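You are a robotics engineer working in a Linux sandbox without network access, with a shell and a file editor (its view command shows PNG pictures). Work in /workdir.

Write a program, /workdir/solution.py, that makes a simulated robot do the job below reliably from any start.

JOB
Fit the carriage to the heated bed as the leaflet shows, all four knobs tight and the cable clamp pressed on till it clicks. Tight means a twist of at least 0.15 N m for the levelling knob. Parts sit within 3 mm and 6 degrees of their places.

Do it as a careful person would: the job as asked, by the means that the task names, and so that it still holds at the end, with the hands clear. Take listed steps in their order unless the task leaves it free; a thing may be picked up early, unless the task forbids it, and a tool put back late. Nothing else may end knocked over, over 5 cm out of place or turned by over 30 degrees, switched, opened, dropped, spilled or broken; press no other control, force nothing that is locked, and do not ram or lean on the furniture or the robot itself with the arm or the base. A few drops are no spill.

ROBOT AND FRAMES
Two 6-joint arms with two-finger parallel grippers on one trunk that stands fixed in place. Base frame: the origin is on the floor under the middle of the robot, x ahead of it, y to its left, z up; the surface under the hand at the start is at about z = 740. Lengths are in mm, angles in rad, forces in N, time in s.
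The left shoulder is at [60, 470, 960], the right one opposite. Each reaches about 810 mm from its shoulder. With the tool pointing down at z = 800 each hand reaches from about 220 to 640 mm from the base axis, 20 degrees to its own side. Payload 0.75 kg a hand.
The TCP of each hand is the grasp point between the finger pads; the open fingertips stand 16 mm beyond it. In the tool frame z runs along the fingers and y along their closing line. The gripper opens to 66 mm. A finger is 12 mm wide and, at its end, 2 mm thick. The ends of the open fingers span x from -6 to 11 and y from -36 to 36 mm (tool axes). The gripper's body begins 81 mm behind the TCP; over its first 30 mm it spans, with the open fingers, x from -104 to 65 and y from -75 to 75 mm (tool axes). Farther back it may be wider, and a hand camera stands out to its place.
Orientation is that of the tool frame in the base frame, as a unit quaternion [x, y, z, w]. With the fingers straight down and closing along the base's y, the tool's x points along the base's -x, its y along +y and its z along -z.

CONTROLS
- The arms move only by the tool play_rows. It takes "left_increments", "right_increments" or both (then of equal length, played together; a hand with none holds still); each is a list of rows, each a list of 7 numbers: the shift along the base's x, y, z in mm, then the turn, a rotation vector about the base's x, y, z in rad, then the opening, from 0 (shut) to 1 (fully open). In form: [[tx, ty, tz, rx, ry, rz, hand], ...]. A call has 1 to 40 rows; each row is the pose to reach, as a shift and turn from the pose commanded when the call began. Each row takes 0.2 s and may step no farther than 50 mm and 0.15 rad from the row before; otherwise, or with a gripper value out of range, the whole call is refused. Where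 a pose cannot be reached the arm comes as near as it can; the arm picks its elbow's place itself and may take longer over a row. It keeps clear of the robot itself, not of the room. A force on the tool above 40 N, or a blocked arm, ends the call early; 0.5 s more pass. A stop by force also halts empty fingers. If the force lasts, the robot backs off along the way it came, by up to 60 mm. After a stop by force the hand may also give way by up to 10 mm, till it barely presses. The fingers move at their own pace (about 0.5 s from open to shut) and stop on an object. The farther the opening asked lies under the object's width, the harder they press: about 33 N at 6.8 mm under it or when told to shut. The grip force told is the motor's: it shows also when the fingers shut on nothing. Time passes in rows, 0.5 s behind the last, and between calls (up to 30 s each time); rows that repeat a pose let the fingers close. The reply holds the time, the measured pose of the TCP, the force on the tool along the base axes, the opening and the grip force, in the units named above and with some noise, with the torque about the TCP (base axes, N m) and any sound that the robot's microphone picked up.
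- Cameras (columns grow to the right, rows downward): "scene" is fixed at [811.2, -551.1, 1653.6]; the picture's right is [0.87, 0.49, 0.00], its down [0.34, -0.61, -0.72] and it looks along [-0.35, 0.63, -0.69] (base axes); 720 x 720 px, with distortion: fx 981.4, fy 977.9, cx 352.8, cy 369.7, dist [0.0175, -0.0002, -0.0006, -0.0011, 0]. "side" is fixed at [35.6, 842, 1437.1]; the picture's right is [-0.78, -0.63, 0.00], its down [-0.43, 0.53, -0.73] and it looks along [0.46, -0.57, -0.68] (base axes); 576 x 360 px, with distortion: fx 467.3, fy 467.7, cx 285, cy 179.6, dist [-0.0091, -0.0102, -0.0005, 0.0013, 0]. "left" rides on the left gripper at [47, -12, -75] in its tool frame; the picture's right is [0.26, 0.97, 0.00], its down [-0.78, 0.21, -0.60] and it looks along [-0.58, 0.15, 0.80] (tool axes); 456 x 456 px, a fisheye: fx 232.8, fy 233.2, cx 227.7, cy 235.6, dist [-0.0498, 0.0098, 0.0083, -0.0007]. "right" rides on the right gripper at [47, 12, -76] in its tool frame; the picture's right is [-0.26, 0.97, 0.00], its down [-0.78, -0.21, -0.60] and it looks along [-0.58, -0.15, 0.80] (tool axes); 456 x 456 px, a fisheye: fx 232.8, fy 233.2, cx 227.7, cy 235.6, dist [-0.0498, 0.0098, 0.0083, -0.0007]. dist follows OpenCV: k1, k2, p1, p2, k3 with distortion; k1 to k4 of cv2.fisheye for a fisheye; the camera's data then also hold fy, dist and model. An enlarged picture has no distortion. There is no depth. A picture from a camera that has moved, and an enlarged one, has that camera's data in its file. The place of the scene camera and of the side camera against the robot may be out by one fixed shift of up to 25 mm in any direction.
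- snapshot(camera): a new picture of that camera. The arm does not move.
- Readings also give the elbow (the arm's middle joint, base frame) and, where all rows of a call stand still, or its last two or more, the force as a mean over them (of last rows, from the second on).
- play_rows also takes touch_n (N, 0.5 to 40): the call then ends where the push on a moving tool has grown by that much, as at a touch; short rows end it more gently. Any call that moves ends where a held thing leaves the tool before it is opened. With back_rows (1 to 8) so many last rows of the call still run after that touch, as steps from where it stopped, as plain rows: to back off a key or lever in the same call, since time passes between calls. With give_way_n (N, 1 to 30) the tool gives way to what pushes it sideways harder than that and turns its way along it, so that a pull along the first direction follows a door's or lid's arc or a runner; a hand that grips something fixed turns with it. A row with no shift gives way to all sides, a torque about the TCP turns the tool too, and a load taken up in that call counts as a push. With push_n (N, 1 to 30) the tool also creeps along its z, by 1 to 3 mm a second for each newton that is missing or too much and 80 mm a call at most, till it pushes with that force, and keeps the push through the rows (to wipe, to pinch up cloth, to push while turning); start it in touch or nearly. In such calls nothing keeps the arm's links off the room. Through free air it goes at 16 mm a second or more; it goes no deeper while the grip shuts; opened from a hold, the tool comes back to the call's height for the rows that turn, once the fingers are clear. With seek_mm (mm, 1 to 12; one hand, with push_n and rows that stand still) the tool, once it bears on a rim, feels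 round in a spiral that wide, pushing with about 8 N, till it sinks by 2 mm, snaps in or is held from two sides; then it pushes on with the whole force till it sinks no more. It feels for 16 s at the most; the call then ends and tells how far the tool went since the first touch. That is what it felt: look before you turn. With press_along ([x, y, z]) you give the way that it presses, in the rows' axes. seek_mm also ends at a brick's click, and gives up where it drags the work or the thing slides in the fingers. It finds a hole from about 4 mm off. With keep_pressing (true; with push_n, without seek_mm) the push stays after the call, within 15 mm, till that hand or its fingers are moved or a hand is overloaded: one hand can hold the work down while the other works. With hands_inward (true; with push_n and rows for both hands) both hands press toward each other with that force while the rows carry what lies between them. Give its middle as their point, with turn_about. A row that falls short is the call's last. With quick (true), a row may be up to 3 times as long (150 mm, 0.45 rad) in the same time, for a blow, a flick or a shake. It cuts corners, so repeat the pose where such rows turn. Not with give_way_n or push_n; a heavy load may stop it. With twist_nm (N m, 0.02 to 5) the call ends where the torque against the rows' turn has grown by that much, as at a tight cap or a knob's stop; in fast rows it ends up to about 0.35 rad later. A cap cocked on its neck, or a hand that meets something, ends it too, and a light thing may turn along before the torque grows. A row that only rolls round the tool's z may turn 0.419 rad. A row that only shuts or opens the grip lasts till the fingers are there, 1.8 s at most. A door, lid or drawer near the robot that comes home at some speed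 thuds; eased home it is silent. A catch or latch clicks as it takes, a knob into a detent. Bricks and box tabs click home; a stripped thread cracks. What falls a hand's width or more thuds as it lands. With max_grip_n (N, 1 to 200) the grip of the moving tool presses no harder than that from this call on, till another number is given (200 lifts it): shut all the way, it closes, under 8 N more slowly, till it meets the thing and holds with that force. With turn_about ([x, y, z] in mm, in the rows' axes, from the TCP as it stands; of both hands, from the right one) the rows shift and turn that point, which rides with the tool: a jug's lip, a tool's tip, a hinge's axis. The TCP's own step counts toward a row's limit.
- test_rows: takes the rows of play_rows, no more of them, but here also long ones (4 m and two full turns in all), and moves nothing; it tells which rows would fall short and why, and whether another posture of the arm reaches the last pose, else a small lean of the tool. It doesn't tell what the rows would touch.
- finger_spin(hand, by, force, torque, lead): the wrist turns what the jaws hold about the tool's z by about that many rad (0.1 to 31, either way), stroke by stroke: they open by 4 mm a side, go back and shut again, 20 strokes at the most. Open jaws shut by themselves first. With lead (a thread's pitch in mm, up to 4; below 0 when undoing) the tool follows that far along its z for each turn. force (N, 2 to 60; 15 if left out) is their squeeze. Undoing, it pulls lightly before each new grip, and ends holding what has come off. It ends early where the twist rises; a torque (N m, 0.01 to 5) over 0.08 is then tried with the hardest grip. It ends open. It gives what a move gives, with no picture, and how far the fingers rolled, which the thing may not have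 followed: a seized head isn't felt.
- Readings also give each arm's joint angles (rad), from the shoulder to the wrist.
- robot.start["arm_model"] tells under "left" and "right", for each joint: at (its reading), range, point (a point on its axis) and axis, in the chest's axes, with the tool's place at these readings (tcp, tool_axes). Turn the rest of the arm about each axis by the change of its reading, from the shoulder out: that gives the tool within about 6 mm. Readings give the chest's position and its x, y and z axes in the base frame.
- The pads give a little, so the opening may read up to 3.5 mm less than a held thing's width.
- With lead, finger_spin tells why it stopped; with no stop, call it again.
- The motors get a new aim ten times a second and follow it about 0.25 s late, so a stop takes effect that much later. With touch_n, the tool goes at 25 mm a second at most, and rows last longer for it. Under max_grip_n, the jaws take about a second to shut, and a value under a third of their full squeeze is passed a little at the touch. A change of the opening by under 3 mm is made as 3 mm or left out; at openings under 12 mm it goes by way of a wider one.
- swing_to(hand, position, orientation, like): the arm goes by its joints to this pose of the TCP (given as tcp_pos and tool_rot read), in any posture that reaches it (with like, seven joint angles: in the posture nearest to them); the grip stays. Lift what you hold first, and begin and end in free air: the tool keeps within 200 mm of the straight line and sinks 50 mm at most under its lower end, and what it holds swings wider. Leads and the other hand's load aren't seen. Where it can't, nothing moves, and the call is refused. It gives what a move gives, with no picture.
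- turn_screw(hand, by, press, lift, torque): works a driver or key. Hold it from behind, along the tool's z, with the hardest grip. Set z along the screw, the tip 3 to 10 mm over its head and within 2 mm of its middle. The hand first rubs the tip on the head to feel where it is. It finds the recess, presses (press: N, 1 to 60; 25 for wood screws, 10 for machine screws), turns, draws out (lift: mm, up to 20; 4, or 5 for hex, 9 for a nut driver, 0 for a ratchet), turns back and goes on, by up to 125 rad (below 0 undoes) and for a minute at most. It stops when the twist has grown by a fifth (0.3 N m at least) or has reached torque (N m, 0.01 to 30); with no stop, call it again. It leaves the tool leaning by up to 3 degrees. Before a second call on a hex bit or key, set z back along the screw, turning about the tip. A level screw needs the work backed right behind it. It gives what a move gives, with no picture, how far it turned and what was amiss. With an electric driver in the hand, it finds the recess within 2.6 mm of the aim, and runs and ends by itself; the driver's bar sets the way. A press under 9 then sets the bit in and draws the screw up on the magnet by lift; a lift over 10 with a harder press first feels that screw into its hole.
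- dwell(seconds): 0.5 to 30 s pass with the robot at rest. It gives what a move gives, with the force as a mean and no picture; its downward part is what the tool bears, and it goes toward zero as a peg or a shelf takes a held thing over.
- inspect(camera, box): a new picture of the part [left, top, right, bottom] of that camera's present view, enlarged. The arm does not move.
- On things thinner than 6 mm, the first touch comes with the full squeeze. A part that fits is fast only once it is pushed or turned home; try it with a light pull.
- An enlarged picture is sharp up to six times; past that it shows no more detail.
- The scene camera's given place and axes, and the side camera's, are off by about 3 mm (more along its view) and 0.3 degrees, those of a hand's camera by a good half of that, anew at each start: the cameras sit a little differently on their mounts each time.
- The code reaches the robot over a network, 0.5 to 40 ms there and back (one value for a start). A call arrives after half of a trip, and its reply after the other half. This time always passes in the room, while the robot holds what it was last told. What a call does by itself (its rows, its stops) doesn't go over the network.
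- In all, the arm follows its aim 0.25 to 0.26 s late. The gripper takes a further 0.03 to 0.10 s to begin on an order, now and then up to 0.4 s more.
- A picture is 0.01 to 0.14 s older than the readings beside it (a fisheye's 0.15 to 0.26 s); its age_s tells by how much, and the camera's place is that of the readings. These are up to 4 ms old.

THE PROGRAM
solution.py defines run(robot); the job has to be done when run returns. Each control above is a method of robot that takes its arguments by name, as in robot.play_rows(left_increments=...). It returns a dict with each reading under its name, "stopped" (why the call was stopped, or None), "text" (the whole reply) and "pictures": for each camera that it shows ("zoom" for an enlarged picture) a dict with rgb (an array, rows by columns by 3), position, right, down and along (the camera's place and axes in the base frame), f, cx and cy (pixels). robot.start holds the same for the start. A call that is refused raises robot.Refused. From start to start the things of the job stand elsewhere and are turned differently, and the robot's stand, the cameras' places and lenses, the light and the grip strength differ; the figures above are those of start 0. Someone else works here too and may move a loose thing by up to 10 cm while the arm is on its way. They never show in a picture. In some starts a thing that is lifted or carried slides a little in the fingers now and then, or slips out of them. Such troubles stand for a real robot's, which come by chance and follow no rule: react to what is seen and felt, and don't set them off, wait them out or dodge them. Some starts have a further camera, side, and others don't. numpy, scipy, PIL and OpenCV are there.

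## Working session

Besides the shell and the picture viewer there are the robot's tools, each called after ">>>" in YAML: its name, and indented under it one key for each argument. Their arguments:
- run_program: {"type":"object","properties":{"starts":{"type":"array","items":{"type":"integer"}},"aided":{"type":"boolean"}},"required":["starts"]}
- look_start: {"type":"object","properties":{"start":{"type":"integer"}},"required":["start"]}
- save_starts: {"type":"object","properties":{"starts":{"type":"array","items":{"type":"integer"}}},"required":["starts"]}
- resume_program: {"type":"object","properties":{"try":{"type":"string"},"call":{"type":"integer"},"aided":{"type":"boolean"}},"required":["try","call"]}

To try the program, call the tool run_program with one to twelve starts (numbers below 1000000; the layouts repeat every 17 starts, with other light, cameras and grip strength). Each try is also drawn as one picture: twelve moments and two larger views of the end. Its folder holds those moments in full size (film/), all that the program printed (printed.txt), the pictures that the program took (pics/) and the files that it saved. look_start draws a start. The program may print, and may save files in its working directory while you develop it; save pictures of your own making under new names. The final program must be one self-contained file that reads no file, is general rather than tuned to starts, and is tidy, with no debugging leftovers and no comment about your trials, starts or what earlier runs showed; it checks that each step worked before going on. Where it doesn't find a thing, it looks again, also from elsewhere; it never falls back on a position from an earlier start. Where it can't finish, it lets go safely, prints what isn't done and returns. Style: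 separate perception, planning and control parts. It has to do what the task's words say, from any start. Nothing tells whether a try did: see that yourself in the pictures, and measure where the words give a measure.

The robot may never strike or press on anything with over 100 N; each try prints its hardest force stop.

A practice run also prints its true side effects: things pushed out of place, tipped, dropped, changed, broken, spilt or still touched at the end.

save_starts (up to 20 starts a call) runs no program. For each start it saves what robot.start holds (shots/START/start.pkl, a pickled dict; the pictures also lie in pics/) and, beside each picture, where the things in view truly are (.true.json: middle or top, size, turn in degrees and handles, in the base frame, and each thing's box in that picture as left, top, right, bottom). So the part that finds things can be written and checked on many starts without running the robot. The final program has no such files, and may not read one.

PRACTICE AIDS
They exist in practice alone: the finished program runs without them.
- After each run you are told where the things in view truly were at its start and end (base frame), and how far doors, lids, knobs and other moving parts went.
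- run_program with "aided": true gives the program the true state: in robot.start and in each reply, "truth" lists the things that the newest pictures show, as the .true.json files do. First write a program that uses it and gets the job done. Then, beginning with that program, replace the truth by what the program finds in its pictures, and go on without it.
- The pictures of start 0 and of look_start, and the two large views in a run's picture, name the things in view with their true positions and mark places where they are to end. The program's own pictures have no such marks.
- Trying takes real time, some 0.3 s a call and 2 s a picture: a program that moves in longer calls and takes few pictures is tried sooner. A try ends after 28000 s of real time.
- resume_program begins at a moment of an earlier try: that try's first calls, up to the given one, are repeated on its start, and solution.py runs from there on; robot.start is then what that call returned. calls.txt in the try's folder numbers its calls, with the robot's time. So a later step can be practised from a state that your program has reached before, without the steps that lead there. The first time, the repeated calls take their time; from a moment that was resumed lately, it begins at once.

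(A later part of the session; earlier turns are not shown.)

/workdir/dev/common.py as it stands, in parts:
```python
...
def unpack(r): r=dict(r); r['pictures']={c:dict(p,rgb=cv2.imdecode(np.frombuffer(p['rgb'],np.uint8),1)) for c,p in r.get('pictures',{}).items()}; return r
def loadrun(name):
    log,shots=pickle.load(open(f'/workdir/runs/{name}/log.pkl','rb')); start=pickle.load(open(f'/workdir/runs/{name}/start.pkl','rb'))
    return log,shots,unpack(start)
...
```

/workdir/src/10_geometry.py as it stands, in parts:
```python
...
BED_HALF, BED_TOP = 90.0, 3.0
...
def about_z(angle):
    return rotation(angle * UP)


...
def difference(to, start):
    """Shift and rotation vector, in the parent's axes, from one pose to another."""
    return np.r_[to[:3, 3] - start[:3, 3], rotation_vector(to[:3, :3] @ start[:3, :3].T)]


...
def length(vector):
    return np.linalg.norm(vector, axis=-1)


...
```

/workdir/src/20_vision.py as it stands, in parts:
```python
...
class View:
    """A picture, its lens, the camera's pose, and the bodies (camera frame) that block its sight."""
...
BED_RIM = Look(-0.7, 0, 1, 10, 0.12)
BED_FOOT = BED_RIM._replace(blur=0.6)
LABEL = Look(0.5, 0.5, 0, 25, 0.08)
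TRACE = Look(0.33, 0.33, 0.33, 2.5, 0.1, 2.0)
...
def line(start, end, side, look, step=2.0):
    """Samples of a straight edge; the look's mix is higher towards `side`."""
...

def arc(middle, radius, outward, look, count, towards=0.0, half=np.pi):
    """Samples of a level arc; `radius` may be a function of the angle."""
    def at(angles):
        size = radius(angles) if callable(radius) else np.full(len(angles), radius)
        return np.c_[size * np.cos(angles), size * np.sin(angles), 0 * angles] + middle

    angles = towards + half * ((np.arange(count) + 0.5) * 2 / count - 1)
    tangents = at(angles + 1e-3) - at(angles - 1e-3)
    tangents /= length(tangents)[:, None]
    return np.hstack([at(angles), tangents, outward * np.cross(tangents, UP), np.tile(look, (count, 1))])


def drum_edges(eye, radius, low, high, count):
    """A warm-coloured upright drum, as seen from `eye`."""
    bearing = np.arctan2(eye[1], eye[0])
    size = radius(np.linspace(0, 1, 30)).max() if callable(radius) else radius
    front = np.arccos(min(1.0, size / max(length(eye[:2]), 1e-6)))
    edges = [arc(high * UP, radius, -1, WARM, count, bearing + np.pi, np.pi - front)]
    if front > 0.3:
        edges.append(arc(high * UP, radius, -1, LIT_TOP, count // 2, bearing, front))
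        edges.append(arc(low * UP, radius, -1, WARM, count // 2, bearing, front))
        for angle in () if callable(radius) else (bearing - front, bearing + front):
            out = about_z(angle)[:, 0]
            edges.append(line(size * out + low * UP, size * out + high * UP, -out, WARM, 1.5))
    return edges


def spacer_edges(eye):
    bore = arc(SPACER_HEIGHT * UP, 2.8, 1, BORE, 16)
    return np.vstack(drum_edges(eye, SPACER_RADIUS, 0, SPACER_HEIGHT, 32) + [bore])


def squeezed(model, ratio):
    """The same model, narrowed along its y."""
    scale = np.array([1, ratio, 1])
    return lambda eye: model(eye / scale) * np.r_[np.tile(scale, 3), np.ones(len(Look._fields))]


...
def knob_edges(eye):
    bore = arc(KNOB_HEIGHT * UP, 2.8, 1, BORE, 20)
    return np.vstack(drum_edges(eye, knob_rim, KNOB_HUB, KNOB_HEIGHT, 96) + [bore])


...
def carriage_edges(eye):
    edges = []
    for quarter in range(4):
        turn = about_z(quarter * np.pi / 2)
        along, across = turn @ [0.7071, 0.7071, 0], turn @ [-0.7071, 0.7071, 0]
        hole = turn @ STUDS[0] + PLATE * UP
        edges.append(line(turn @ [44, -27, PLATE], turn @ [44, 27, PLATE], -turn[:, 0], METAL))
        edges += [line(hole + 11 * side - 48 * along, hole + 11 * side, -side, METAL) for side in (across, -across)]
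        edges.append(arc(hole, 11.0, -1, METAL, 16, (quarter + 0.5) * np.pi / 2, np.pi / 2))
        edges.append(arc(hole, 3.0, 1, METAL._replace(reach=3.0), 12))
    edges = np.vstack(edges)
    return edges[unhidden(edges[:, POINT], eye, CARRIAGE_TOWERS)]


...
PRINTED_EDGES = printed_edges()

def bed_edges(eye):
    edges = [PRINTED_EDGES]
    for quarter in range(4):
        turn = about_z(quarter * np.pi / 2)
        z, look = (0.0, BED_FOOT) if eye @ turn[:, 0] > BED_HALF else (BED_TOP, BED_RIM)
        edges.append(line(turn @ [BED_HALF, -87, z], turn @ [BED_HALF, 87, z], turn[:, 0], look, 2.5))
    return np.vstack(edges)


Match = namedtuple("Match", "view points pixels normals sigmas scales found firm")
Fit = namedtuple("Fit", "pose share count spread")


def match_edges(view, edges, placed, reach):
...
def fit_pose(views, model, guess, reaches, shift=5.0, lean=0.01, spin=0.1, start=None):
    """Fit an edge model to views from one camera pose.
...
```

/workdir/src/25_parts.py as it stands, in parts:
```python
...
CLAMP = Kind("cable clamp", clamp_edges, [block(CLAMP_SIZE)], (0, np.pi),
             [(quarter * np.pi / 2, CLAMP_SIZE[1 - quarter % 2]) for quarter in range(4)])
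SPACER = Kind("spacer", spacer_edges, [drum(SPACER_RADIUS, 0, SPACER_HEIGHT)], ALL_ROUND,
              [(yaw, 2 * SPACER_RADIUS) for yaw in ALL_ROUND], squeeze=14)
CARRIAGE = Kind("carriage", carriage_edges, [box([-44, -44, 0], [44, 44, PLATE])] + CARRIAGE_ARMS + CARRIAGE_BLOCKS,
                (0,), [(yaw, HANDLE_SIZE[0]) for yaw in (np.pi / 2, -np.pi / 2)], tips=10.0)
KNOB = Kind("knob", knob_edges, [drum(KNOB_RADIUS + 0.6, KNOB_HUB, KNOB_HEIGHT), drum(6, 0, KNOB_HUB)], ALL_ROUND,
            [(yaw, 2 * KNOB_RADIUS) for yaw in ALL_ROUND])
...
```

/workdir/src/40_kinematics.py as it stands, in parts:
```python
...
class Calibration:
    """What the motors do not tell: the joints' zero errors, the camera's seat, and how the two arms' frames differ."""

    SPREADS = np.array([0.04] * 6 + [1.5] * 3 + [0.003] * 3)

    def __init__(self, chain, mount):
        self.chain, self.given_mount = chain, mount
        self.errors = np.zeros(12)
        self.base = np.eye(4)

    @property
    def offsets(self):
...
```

View /workdir/v/a.png

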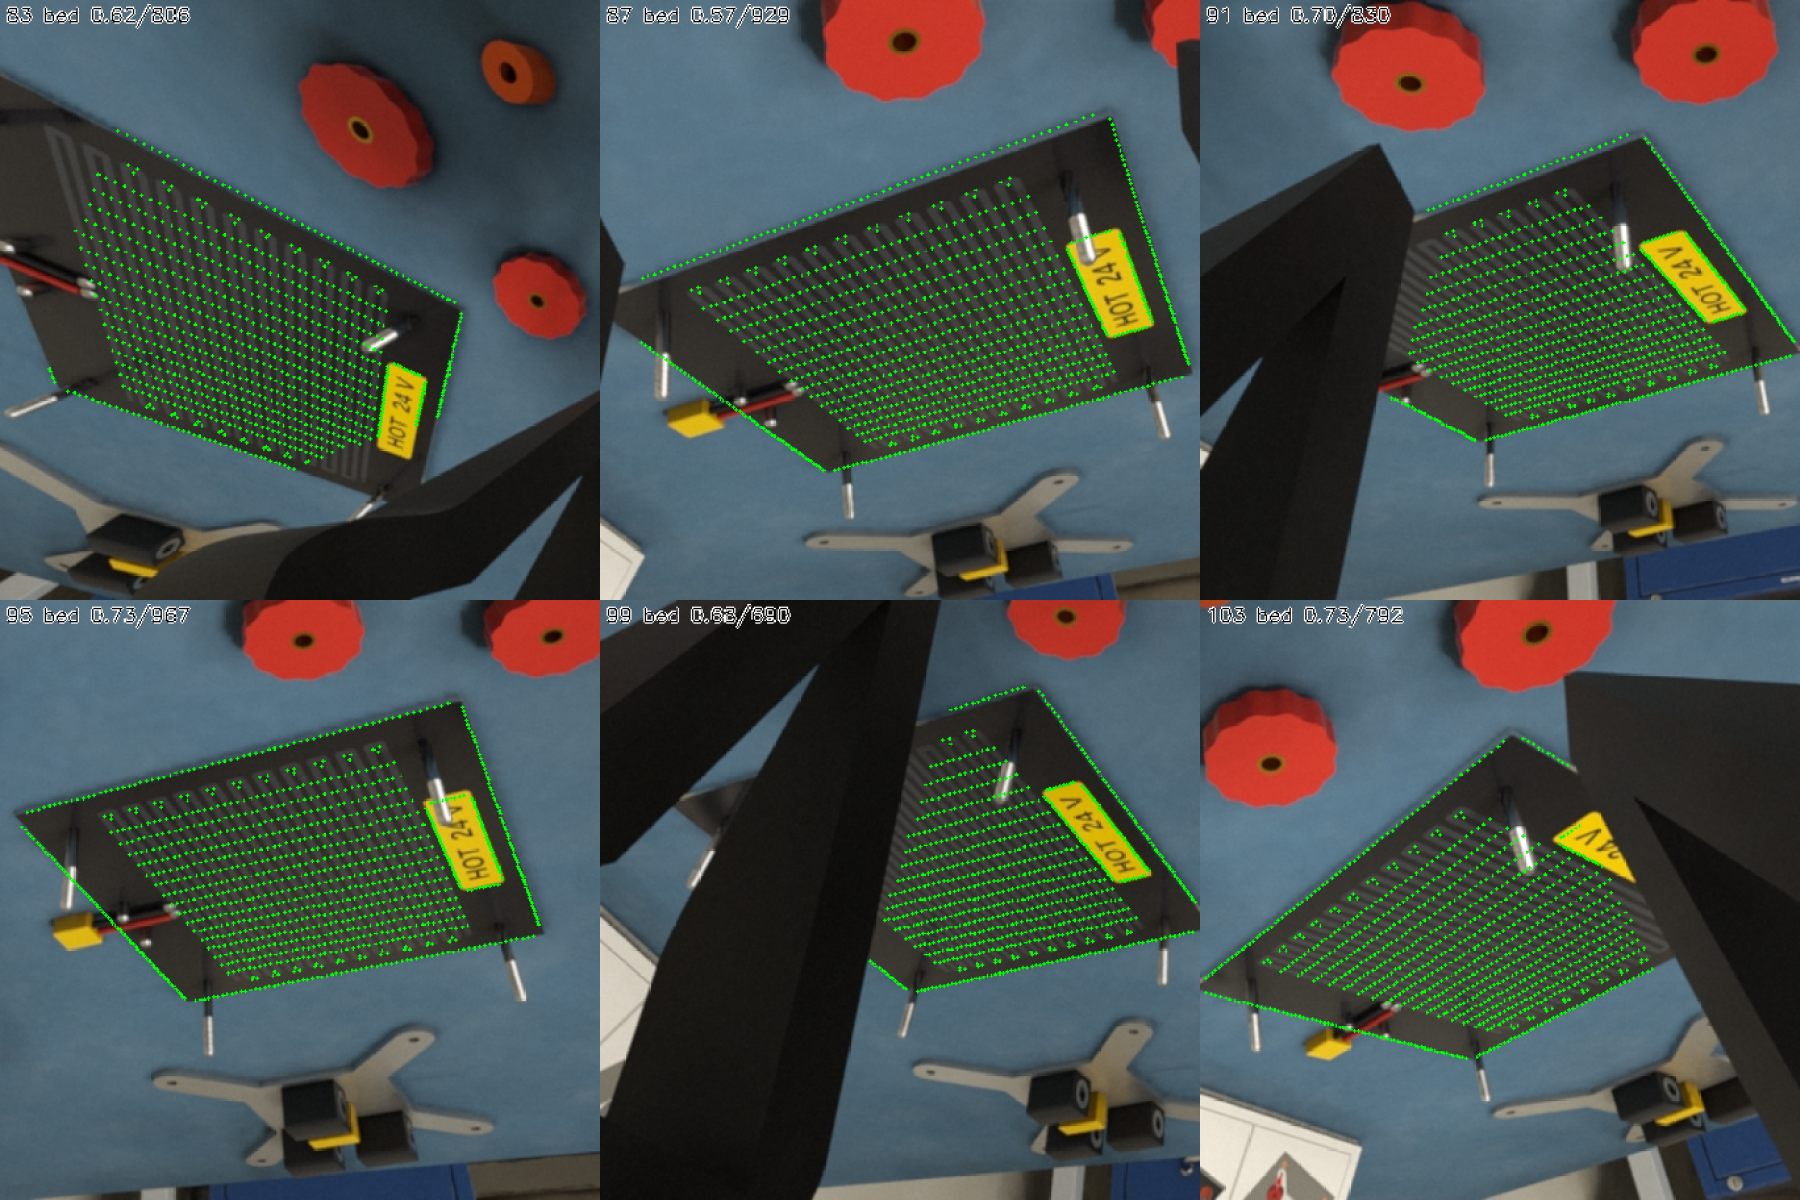

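```bash
cd /workdir && python3 - <<'E'
p='src/20_vision.py'; s=open(p).read()
s=s.replace("BED_FOOT = BED_RIM._replace(blur=0.6)\n","")
old=s[s.index("def bed_edges(eye):"):s.index("Match = namedtuple")]
s=s.replace(old,'''def bed_edges(eye):
    """A side that faces the eye may mirror the table, so its edge shows anywhere between top and foot."""
    edges = [PRINTED_EDGES]
    for quarter in range(4):
        turn = about_z(quarter * np.pi / 2)
        slant = max(0.0, eye @ turn[:, 0] - BED_HALF) / eye[2]
        z = BED_TOP / 2 if slant else BED_TOP
        look = BED_RIM._replace(blur=BED_RIM.blur + 0.8 * slant)
        edges.append(line(turn @ [BED_HALF, -87, z], turn @ [BED_HALF, 87, z], turn[:, 0], look, 2.5))
    return np.vstack(edges)


''')
s=s.replace('''def arc(middle, radius, outward, look, count, towards=0.0, half=np.pi):
    """Samples of a level arc; `radius` may be a function of the angle."""
''','''def arc(middle, radius, outward, look, count, towards=0.0, half=np.pi):
    """Samples of a level arc, `count` to the full circle; `radius` may be a function of the angle."""
''')
s=s.replace('''    angles = towards + half * ((np.arange(count) + 0.5) * 2 / count - 1)
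''','''    count = max(1, round(count * half / np.pi))
    angles = towards + half * ((np.arange(count) + 0.5) * 2 / count - 1)
''')
s=s.replace("LIT_TOP, count // 2, bearing","LIT_TOP, count, bearing").replace("WARM, count // 2, bearing","WARM, count, bearing")
s=s.replace("SPACER_HEIGHT, 32) + [bore]","SPACER_HEIGHT, 48) + [bore]").replace("KNOB_HEIGHT, 96) + [bore]","KNOB_HEIGHT, 144) + [bore]")
s=s.replace("METAL, 16, (quarter + 0.5)","METAL, 32, (quarter + 0.5)")
open(p,'w').write(s)
p='src/40_kinematics.py'; s=open(p).read()
s=s.replace("SPREADS = np.array([0.04] * 6 + [1.5] * 3 + [0.003] * 3)","SPREADS = np.array([0.012] * 3 + [0.04] * 3 + [1.5] * 3 + [0.003] * 3)")
open(p,'w').write(s)
E
sed -i '/^Calibration.SPREADS/d' dev/t44.py; python3 dev/t44.py 030_start23 76 116; python3 dev/t44.py 030_start23 137 175;  grep -n "calibrate right\|pick right" runs/030*/trace.txt | cut -c1-80
```

```text
79 near 0.61/79 find None
82 near 0.46/89 find 0.90/156 zoom 0.86/851 [-0.9 -0.7  0.9 -0.   0.5  0.4] | 0.86/851 [-0. -0.  0. -0.  0. -0.] mis 0.0
86 near 0.85/295 zoom 0.59/936 [ 0.1 -1.7  2.  -0.1  0.3  0.1] | 0.61/943 [-0. -0.  0. -0.  0. -0.] mis 1.0
90 near 0.84/238 zoom 0.70/835 [-0.6 -1.5  1.7 -0.1 -0.2 -0.1] | 0.69/833 [-0. -0.  0. -0.  0. -0.] mis 0.8
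94 near 0.79/283 zoom 0.72/992 [ 0.3 -1.4  1.3 -0.1  0.3 -0. ] | 0.73/997 [-0. -0.  0. -0.  0.  0.] mis 1.0
98 near 0.73/191 find 0.73/191 zoom 0.75/742 [ 0.  -0.8  1.3 -0.1  0.  -0. ] | 0.74/742 [-0. -0.  0.  0. -0.  0.] mis 1.6
102 near 0.94/198 zoom 0.70/807 [-1.2 -1.7  2.  -0.1 -0.2 -0.2] | 0.69/805 [-0. -0.  0. -0.  0. -0.] mis 0.8
106 near 0.78/282 zoom 0.82/973 [ 1.   0.7  0.2  0.1 -0.  -0.1] | 0.82/973 [ 0.  0. -0.  0. -0.  0.] mis 0.9
110 near 0.80/239 zoom 0.81/795 [ 0.1 -0.2  1.1  0.   0.  -0. ] | 0.81/796 [-0. -0.  0. -0.  0.  0.] mis 0.9
114 near 0.86/196 zoom 0.85/685 [  5.5   8.3 -11.2   2.7   2.8   2.4] | 0.83/689 [ 0.3  0.3 -0.3  0.1 -0.   0.1] mis 0.9
[1.16 1.7  0.91 1.75 1.2  0.96 0.66 0.77 0.9 ] [  0.   -1.4   1.3  16.1 -16.3  42.1   1.    0.   -1.1   1.   -0.2   0.3] [-4.79 -3.73 -1.7   0.    0.   -0.01]
138 near 0.00/0 find None
142 near 0.04/9 find 0.96/123 zoom 0.94/743 [-0.4  1.1  0.4 -0.1  0.2  0.1] | 0.94/743 [-0.  0. -0. -0. -0.  0.] mis 0.0
146 near 1.00/51 find None
149 near 0.86/146 find 0.86/146 zoom 0.87/734 [-0.6  0.   0.2 -0.   0.4  0.4] | 0.87/735 [-0. -0.  0. -0.  0.  0.] mis 1.8
153 near 0.86/301 zoom 0.70/980 [ 0.1 -1.8  1.8 -0.1  0.2  0.1] | 0.70/979 [-0. -0.  0. -0.  0. -0.] mis 0.8
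157 near 0.89/254 zoom 0.70/847 [-0.4 -1.3  1.6 -0.1 -0.1 -0.1] | 0.70/847 [-0. -0.  0. -0.  0. -0.] mis 1.2
161 near 0.83/283 mis 2.1
164 near 0.77/280 mis 1.8
167 near 0.77/279 mis 2.0
170 near 0.79/236 mis 1.0
173 near 0.84/185 zoom 0.84/592 [  5.8   8.6 -11.3   2.5   2.9   2.4] | 0.82/588 [ 0.5  0.5 -0.5  0.1 -0.   0.1] mis 1.7
[2.95 1.65 2.79 0.56 1.86 1.88 1.82 0.69 1.7 ] [  0.    0.4  -2.7  17.3 -14.5  40.8   1.    0.4  -1.    1.2  -0.4   0.2] [-5.71 -2.78 -1.68  0.    0.   -0.01]
runs/030_start18/trace.txt:28:[60 120]   calibrate right
runs/030_start18/trace.txt:37:[100 169]   pick right [561.59 -31.84 742.81]
runs/030_start22/trace.txt:26:[60 120]   calibrate right
runs/030_start22/trace.txt:37:[103 181]   pick right [436.34 -50.52 741.55]
runs/030_start23/trace.txt:32:[73 138]   calibrate right
runs/030_start23/trace.txt:50:[136 240]   calibrate right
runs/030_start25/trace.txt:26:[61 122]   calibrate right
runs/030_start25/trace.txt:37:[103 176]   pick right [540.41 -66.14 741.52]
```

```bash
cd /workdir && cat > dev/t45.py <<'E'
exec(open('/workdir/dev/common.py').read())
KINDS={k.name:k for k in (CLAMP,SPACER,KNOB,CARRIAGE)}
for run in sys.argv[2:]:
    log,shots,start=loadrun(run); P={n:r for n,f,k,r in log}
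    for s in shots:
        if s['tag']=='held' and s['kind']==sys.argv[1]:
            c,C,B=s['views'][0]; v=View(list(unpack(P[c])['pictures'].values())[0],C,B); kind=KINDS[s['kind']]
            out='%s %d z%.0f old %.2f '%(run[:3]+run[-3:],c,s['guess'][2,3]-740,s['fit'][1])
            for ratio in ((.96,.98,1.) if kind is SPACER else (1,)):
                f=fit_pose([v],squeezed(kind.edges,ratio),s['guess'],[5,3,2,1,.6],3,.03,.001 if kind is SPACER else .1)
                d=difference(f.pose,s['guess']); out+='| %.2f/%3d dz %5.2f lat %.2f lean %.1f '%(f.share,f.count,d[2],length(d[:2]),length(d[3:5])*57)
            print(out)
E
python3 dev/t45.py spacer 027_start29 030_start22 030_start18 030_start25
```

```text
027t29 172 z59 old 0.52 | 0.52/ 57 dz  0.12 lat 0.80 lean 0.5 | 0.57/ 62 dz -0.54 lat 0.57 lean 1.0 | 0.57/ 63 dz -1.52 lat 0.19 lean 1.6 
027t29 176 z60 old 0.78 | 0.77/ 84 dz -2.06 lat 0.05 lean 0.1 | 0.75/ 82 dz -2.81 lat 0.37 lean 0.4 | 0.75/ 83 dz -3.49 lat 0.70 lean 0.7 
027t29 183 z47 old 0.78 | 0.77/ 84 dz  0.03 lat 0.04 lean 0.1 | 0.76/ 83 dz -0.68 lat 0.34 lean 0.3 | 0.75/ 82 dz -1.44 lat 0.72 lean 0.6 
027t29 200 z37 old 0.75 | 0.76/ 83 dz  1.50 lat 0.63 lean 1.0 | 0.74/ 81 dz  0.84 lat 0.35 lean 0.6 | 0.73/ 80 dz  0.13 lat 0.04 lean 0.2 
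027t29 204 z59 old 0.75 | 0.74/ 81 dz  0.14 lat 0.03 lean 0.2 | 0.74/ 81 dz -0.58 lat 0.27 lean 0.3 | 0.75/ 82 dz -1.29 lat 0.57 lean 0.8 
027t29 213 z50 old 0.76 | 0.75/ 82 dz  0.06 lat 0.01 lean 0.1 | 0.74/ 81 dz -0.65 lat 0.30 lean 0.4 | 0.74/ 81 dz -1.38 lat 0.62 lean 0.9 
027t29 247 z4 old 0.62 | 0.56/ 61 dz  2.03 lat 0.85 lean 2.8 | 0.55/ 60 dz  1.18 lat 0.54 lean 2.5 | 0.55/ 60 dz  0.35 lat 0.25 lean 2.1 
027t29 272 z60 old 0.76 | 0.73/ 80 dz -0.30 lat 0.47 lean 0.4 | 0.73/ 80 dz -0.97 lat 0.78 lean 0.1 | 0.72/ 79 dz -1.61 lat 1.05 lean 0.5 
027t29 277 z60 old 0.65 | 0.65/ 71 dz  0.07 lat 0.06 lean 0.0 | 0.65/ 71 dz -0.57 lat 0.22 lean 0.4 | 0.63/ 69 dz -1.13 lat 0.45 lean 0.8 
027t29 285 z47 old 0.65 | 0.64/ 70 dz  0.08 lat 0.04 lean 0.1 | 0.64/ 70 dz -0.53 lat 0.23 lean 0.4 | 0.61/ 67 dz -1.07 lat 0.47 lean 0.8 
027t29 314 z5 old 0.51 | 0.52/ 57 dz  1.57 lat 0.75 lean 0.9 | 0.50/ 55 dz  0.88 lat 0.42 lean 0.5 | 0.50/ 55 dz  0.23 lat 0.11 lean 0.1 
027t29 347 z61 old 0.63 | 0.62/ 68 dz -0.78 lat 0.27 lean 0.2 | 0.62/ 68 dz -1.36 lat 0.54 lean 0.6 | 0.61/ 67 dz -1.84 lat 0.77 lean 1.0 
027t29 352 z72 old 0.70 | 0.71/ 77 dz  0.07 lat 0.04 lean 0.1 | 0.73/ 80 dz -0.48 lat 0.24 lean 0.5 | 0.72/ 79 dz -0.96 lat 0.47 lean 0.9 
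027t29 360 z48 old 0.71 | 0.68/ 74 dz  0.05 lat 0.04 lean 0.1 | 0.71/ 78 dz -0.49 lat 0.21 lean 0.6 | 0.71/ 78 dz -0.98 lat 0.44 lean 0.9 
027t29 364 z59 old 0.71 | 0.72/ 78 dz  0.06 lat 0.02 lean 0.1 | 0.72/ 79 dz -0.39 lat 0.20 lean 0.6 | 0.71/ 78 dz -0.92 lat 0.46 lean 0.8 
027t29 373 z49 old 0.72 | 0.71/ 77 dz -0.01 lat 0.01 lean 0.0 | 0.73/ 80 dz -0.46 lat 0.23 lean 0.6 | 0.73/ 80 dz -0.95 lat 0.48 lean 0.8 
027t29 419 z5 old 0.57 | 0.57/ 62 dz  1.42 lat 0.67 lean 0.9 | 0.57/ 62 dz  0.88 lat 0.40 lean 0.5 | 0.56/ 61 dz  0.32 lat 0.12 lean 0.3 
027t29 441 z60 old 0.67 | 0.65/ 71 dz  0.09 lat 0.64 lean 0.3 | 0.64/ 70 dz -0.22 lat 0.89 lean 0.5 | 0.62/ 68 dz -0.43 lat 1.07 lean 0.9 
027t29 446 z59 old 0.62 | 0.65/ 72 dz -0.04 lat 0.07 lean 0.2 | 0.65/ 71 dz -0.49 lat 0.38 lean 0.2 | 0.62/ 68 dz -1.33 lat 0.94 lean 0.8 
027t29 455 z48 old 0.66 | 0.68/ 75 dz  0.18 lat 0.11 lean 0.2 | 0.68/ 75 dz -0.42 lat 0.33 lean 0.4 | 0.66/ 73 dz -0.94 lat 0.69 lean 0.9 
027t29 486 z5 old 0.60 | 0.57/ 63 dz  0.96 lat 0.71 lean 0.5 | 0.60/ 66 dz  0.53 lat 0.43 lean 0.2 | 0.60/ 66 dz  0.06 lat 0.09 lean 0.3 
030t22 231 z60 old 0.77 | 0.75/ 83 dz -0.41 lat 0.15 lean 0.5 | 0.73/ 80 dz -1.02 lat 0.42 lean 0.6 | 0.70/ 77 dz -1.59 lat 0.70 lean 0.8 
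030t22 235 z61 old 0.67 | 0.66/ 72 dz  0.03 lat 0.04 lean 0.1 | 0.66/ 73 dz -0.35 lat 0.16 lean 0.2 | 0.61/ 67 dz -0.60 lat 0.29 lean 0.5 
030t22 242 z48 old 0.68 | 0.66/ 72 dz  0.05 lat 0.03 lean 0.1 | 0.68/ 75 dz -0.36 lat 0.19 lean 0.2 | 0.62/ 68 dz -0.63 lat 0.32 lean 0.4 
030t22 246 z57 old 0.71 | 0.69/ 75 dz -0.02 lat 0.03 lean 0.0 | 0.68/ 75 dz -0.42 lat 0.21 lean 0.3 | 0.62/ 68 dz -0.68 lat 0.35 lean 0.6 
030t22 260 z50 old 0.64 | 0.61/ 67 dz  0.01 lat 0.09 lean 0.2 | 0.62/ 68 dz -0.44 lat 0.27 lean 0.2 | 0.58/ 64 dz -0.79 lat 0.48 lean 0.5 
030t22 293 z6 old 0.61 | 0.43/ 47 dz  1.14 lat 0.50 lean 1.2 | 0.46/ 50 dz  0.86 lat 0.34 lean 1.0 | 0.45/ 49 dz  0.42 lat 0.10 lean 0.8 
030t22 350 z60 old 0.77 | 0.75/ 82 dz -0.40 lat 0.28 lean 0.5 | 0.75/ 82 dz -1.07 lat 0.59 lean 0.3 | 0.70/ 77 dz -1.58 lat 0.83 lean 0.3 
030t22 354 z60 old 0.72 | 0.72/ 79 dz  0.03 lat 0.02 lean 0.1 | 0.73/ 80 dz -0.58 lat 0.27 lean 0.3 | 0.69/ 75 dz -1.08 lat 0.48 lean 0.6 
030t22 362 z49 old 0.72 | 0.72/ 79 dz  0.03 lat 0.02 lean 0.1 | 0.73/ 80 dz -0.58 lat 0.28 lean 0.3 | 0.69/ 75 dz -1.10 lat 0.51 lean 0.7 
030t22 408 z6 old 0.62 | 0.55/ 60 dz  2.28 lat 0.85 lean 2.1 | 0.56/ 61 dz  1.44 lat 0.52 lean 1.6 | 0.57/ 62 dz  0.66 lat 0.20 lean 1.2 
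030t18 254 z60 old 0.62 | 0.63/ 69 dz -0.92 lat 0.69 lean 0.2 | 0.64/ 70 dz -2.00 lat 0.40 lean 0.7 | 0.61/ 67 dz -3.09 lat 0.45 lean 1.3 
030t18 259 z60 old 0.68 | 0.67/ 73 dz  0.30 lat 0.14 lean 0.2 | 0.67/ 73 dz -0.32 lat 0.17 lean 0.4 | 0.64/ 70 dz -0.72 lat 0.38 lean 0.8 
030t18 264 z49 old 0.68 | 0.70/ 76 dz  0.00 lat 0.03 lean 0.1 | 0.68/ 74 dz -0.63 lat 0.32 lean 0.3 | 0.65/ 71 dz -1.16 lat 0.57 lean 0.7 
030t18 295 z6 old 0.63 | 0.44/ 48 dz  1.99 lat 0.83 lean 1.4 | 0.45/ 49 dz  1.37 lat 0.58 lean 0.9 | 0.46/ 50 dz  0.66 lat 0.30 lean 0.5 
030t18 345 z60 old 0.72 | 0.72/ 78 dz -0.18 lat 0.25 lean 0.5 | 0.70/ 77 dz -0.79 lat 0.34 lean 0.7 | 0.69/ 76 dz -1.05 lat 0.29 lean 1.5 
030t18 349 z61 old 0.66 | 0.65/ 71 dz  0.00 lat 0.03 lean 0.1 | 0.63/ 69 dz -0.44 lat 0.19 lean 0.4 | 0.62/ 68 dz -0.81 lat 0.37 lean 0.7 
030t18 355 z46 old 0.69 | 0.69/ 75 dz -0.01 lat 0.02 lean 0.1 | 0.66/ 72 dz -0.48 lat 0.25 lean 0.2 | 0.65/ 72 dz -0.95 lat 0.49 lean 0.4 
030t18 389 z6 old 0.58 | 0.51/ 56 dz  2.09 lat 0.89 lean 1.0 | 0.50/ 55 dz  1.39 lat 0.60 lean 0.7 | 0.50/ 55 dz  0.71 lat 0.32 lean 0.4 
030t25 258 z59 old 0.81 | 0.78/ 86 dz -0.85 lat 1.33 lean 0.2 | 0.76/ 84 dz -1.44 lat 1.63 lean 0.1 | 0.74/ 81 dz -2.00 lat 1.95 lean 0.3 
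030t25 262 z60 old 0.67 | 0.65/ 72 dz  0.10 lat 0.09 lean 0.2 | 0.65/ 72 dz -0.40 lat 0.18 lean 0.5 | 0.62/ 68 dz -0.74 lat 0.35 lean 0.9 
030t25 270 z45 old 0.70 | 0.69/ 76 dz -0.13 lat 0.07 lean 0.1 | 0.66/ 73 dz -0.67 lat 0.33 lean 0.4 | 0.63/ 69 dz -1.00 lat 0.50 lean 0.8 
030t25 317 z5 old 0.52 | 0.43/ 47 dz  2.32 lat 0.92 lean 1.6 | 0.44/ 48 dz  1.65 lat 0.66 lean 1.0 | 0.44/ 48 dz  0.93 lat 0.38 lean 0.5 
030t25 373 z60 old 0.81 | 0.79/ 87 dz -0.74 lat 0.25 lean 0.9 | 0.81/ 89 dz -1.40 lat 0.61 lean 1.1 | 0.75/ 82 dz -2.19 lat 1.03 lean 1.3 
030t25 377 z60 old 0.69 | 0.69/ 76 dz -0.18 lat 0.10 lean 0.1 | 0.67/ 74 dz -0.75 lat 0.40 lean 0.3 | 0.64/ 70 dz -1.23 lat 0.64 lean 0.7 
030t25 384 z46 old 0.70 | 0.70/ 77 dz  0.05 lat 0.05 lean 0.0 | 0.69/ 76 dz -0.48 lat 0.24 lean 0.4 | 0.64/ 70 dz -0.90 lat 0.48 lean 0.7 
030t25 414 z5 old 0.58 | 0.45/ 49 dz  2.09 lat 0.87 lean 1.8 | 0.47/ 52 dz  1.29 lat 0.50 lean 1.4 | 0.49/ 54 dz  0.65 lat 0.19 lean 1.0 
```

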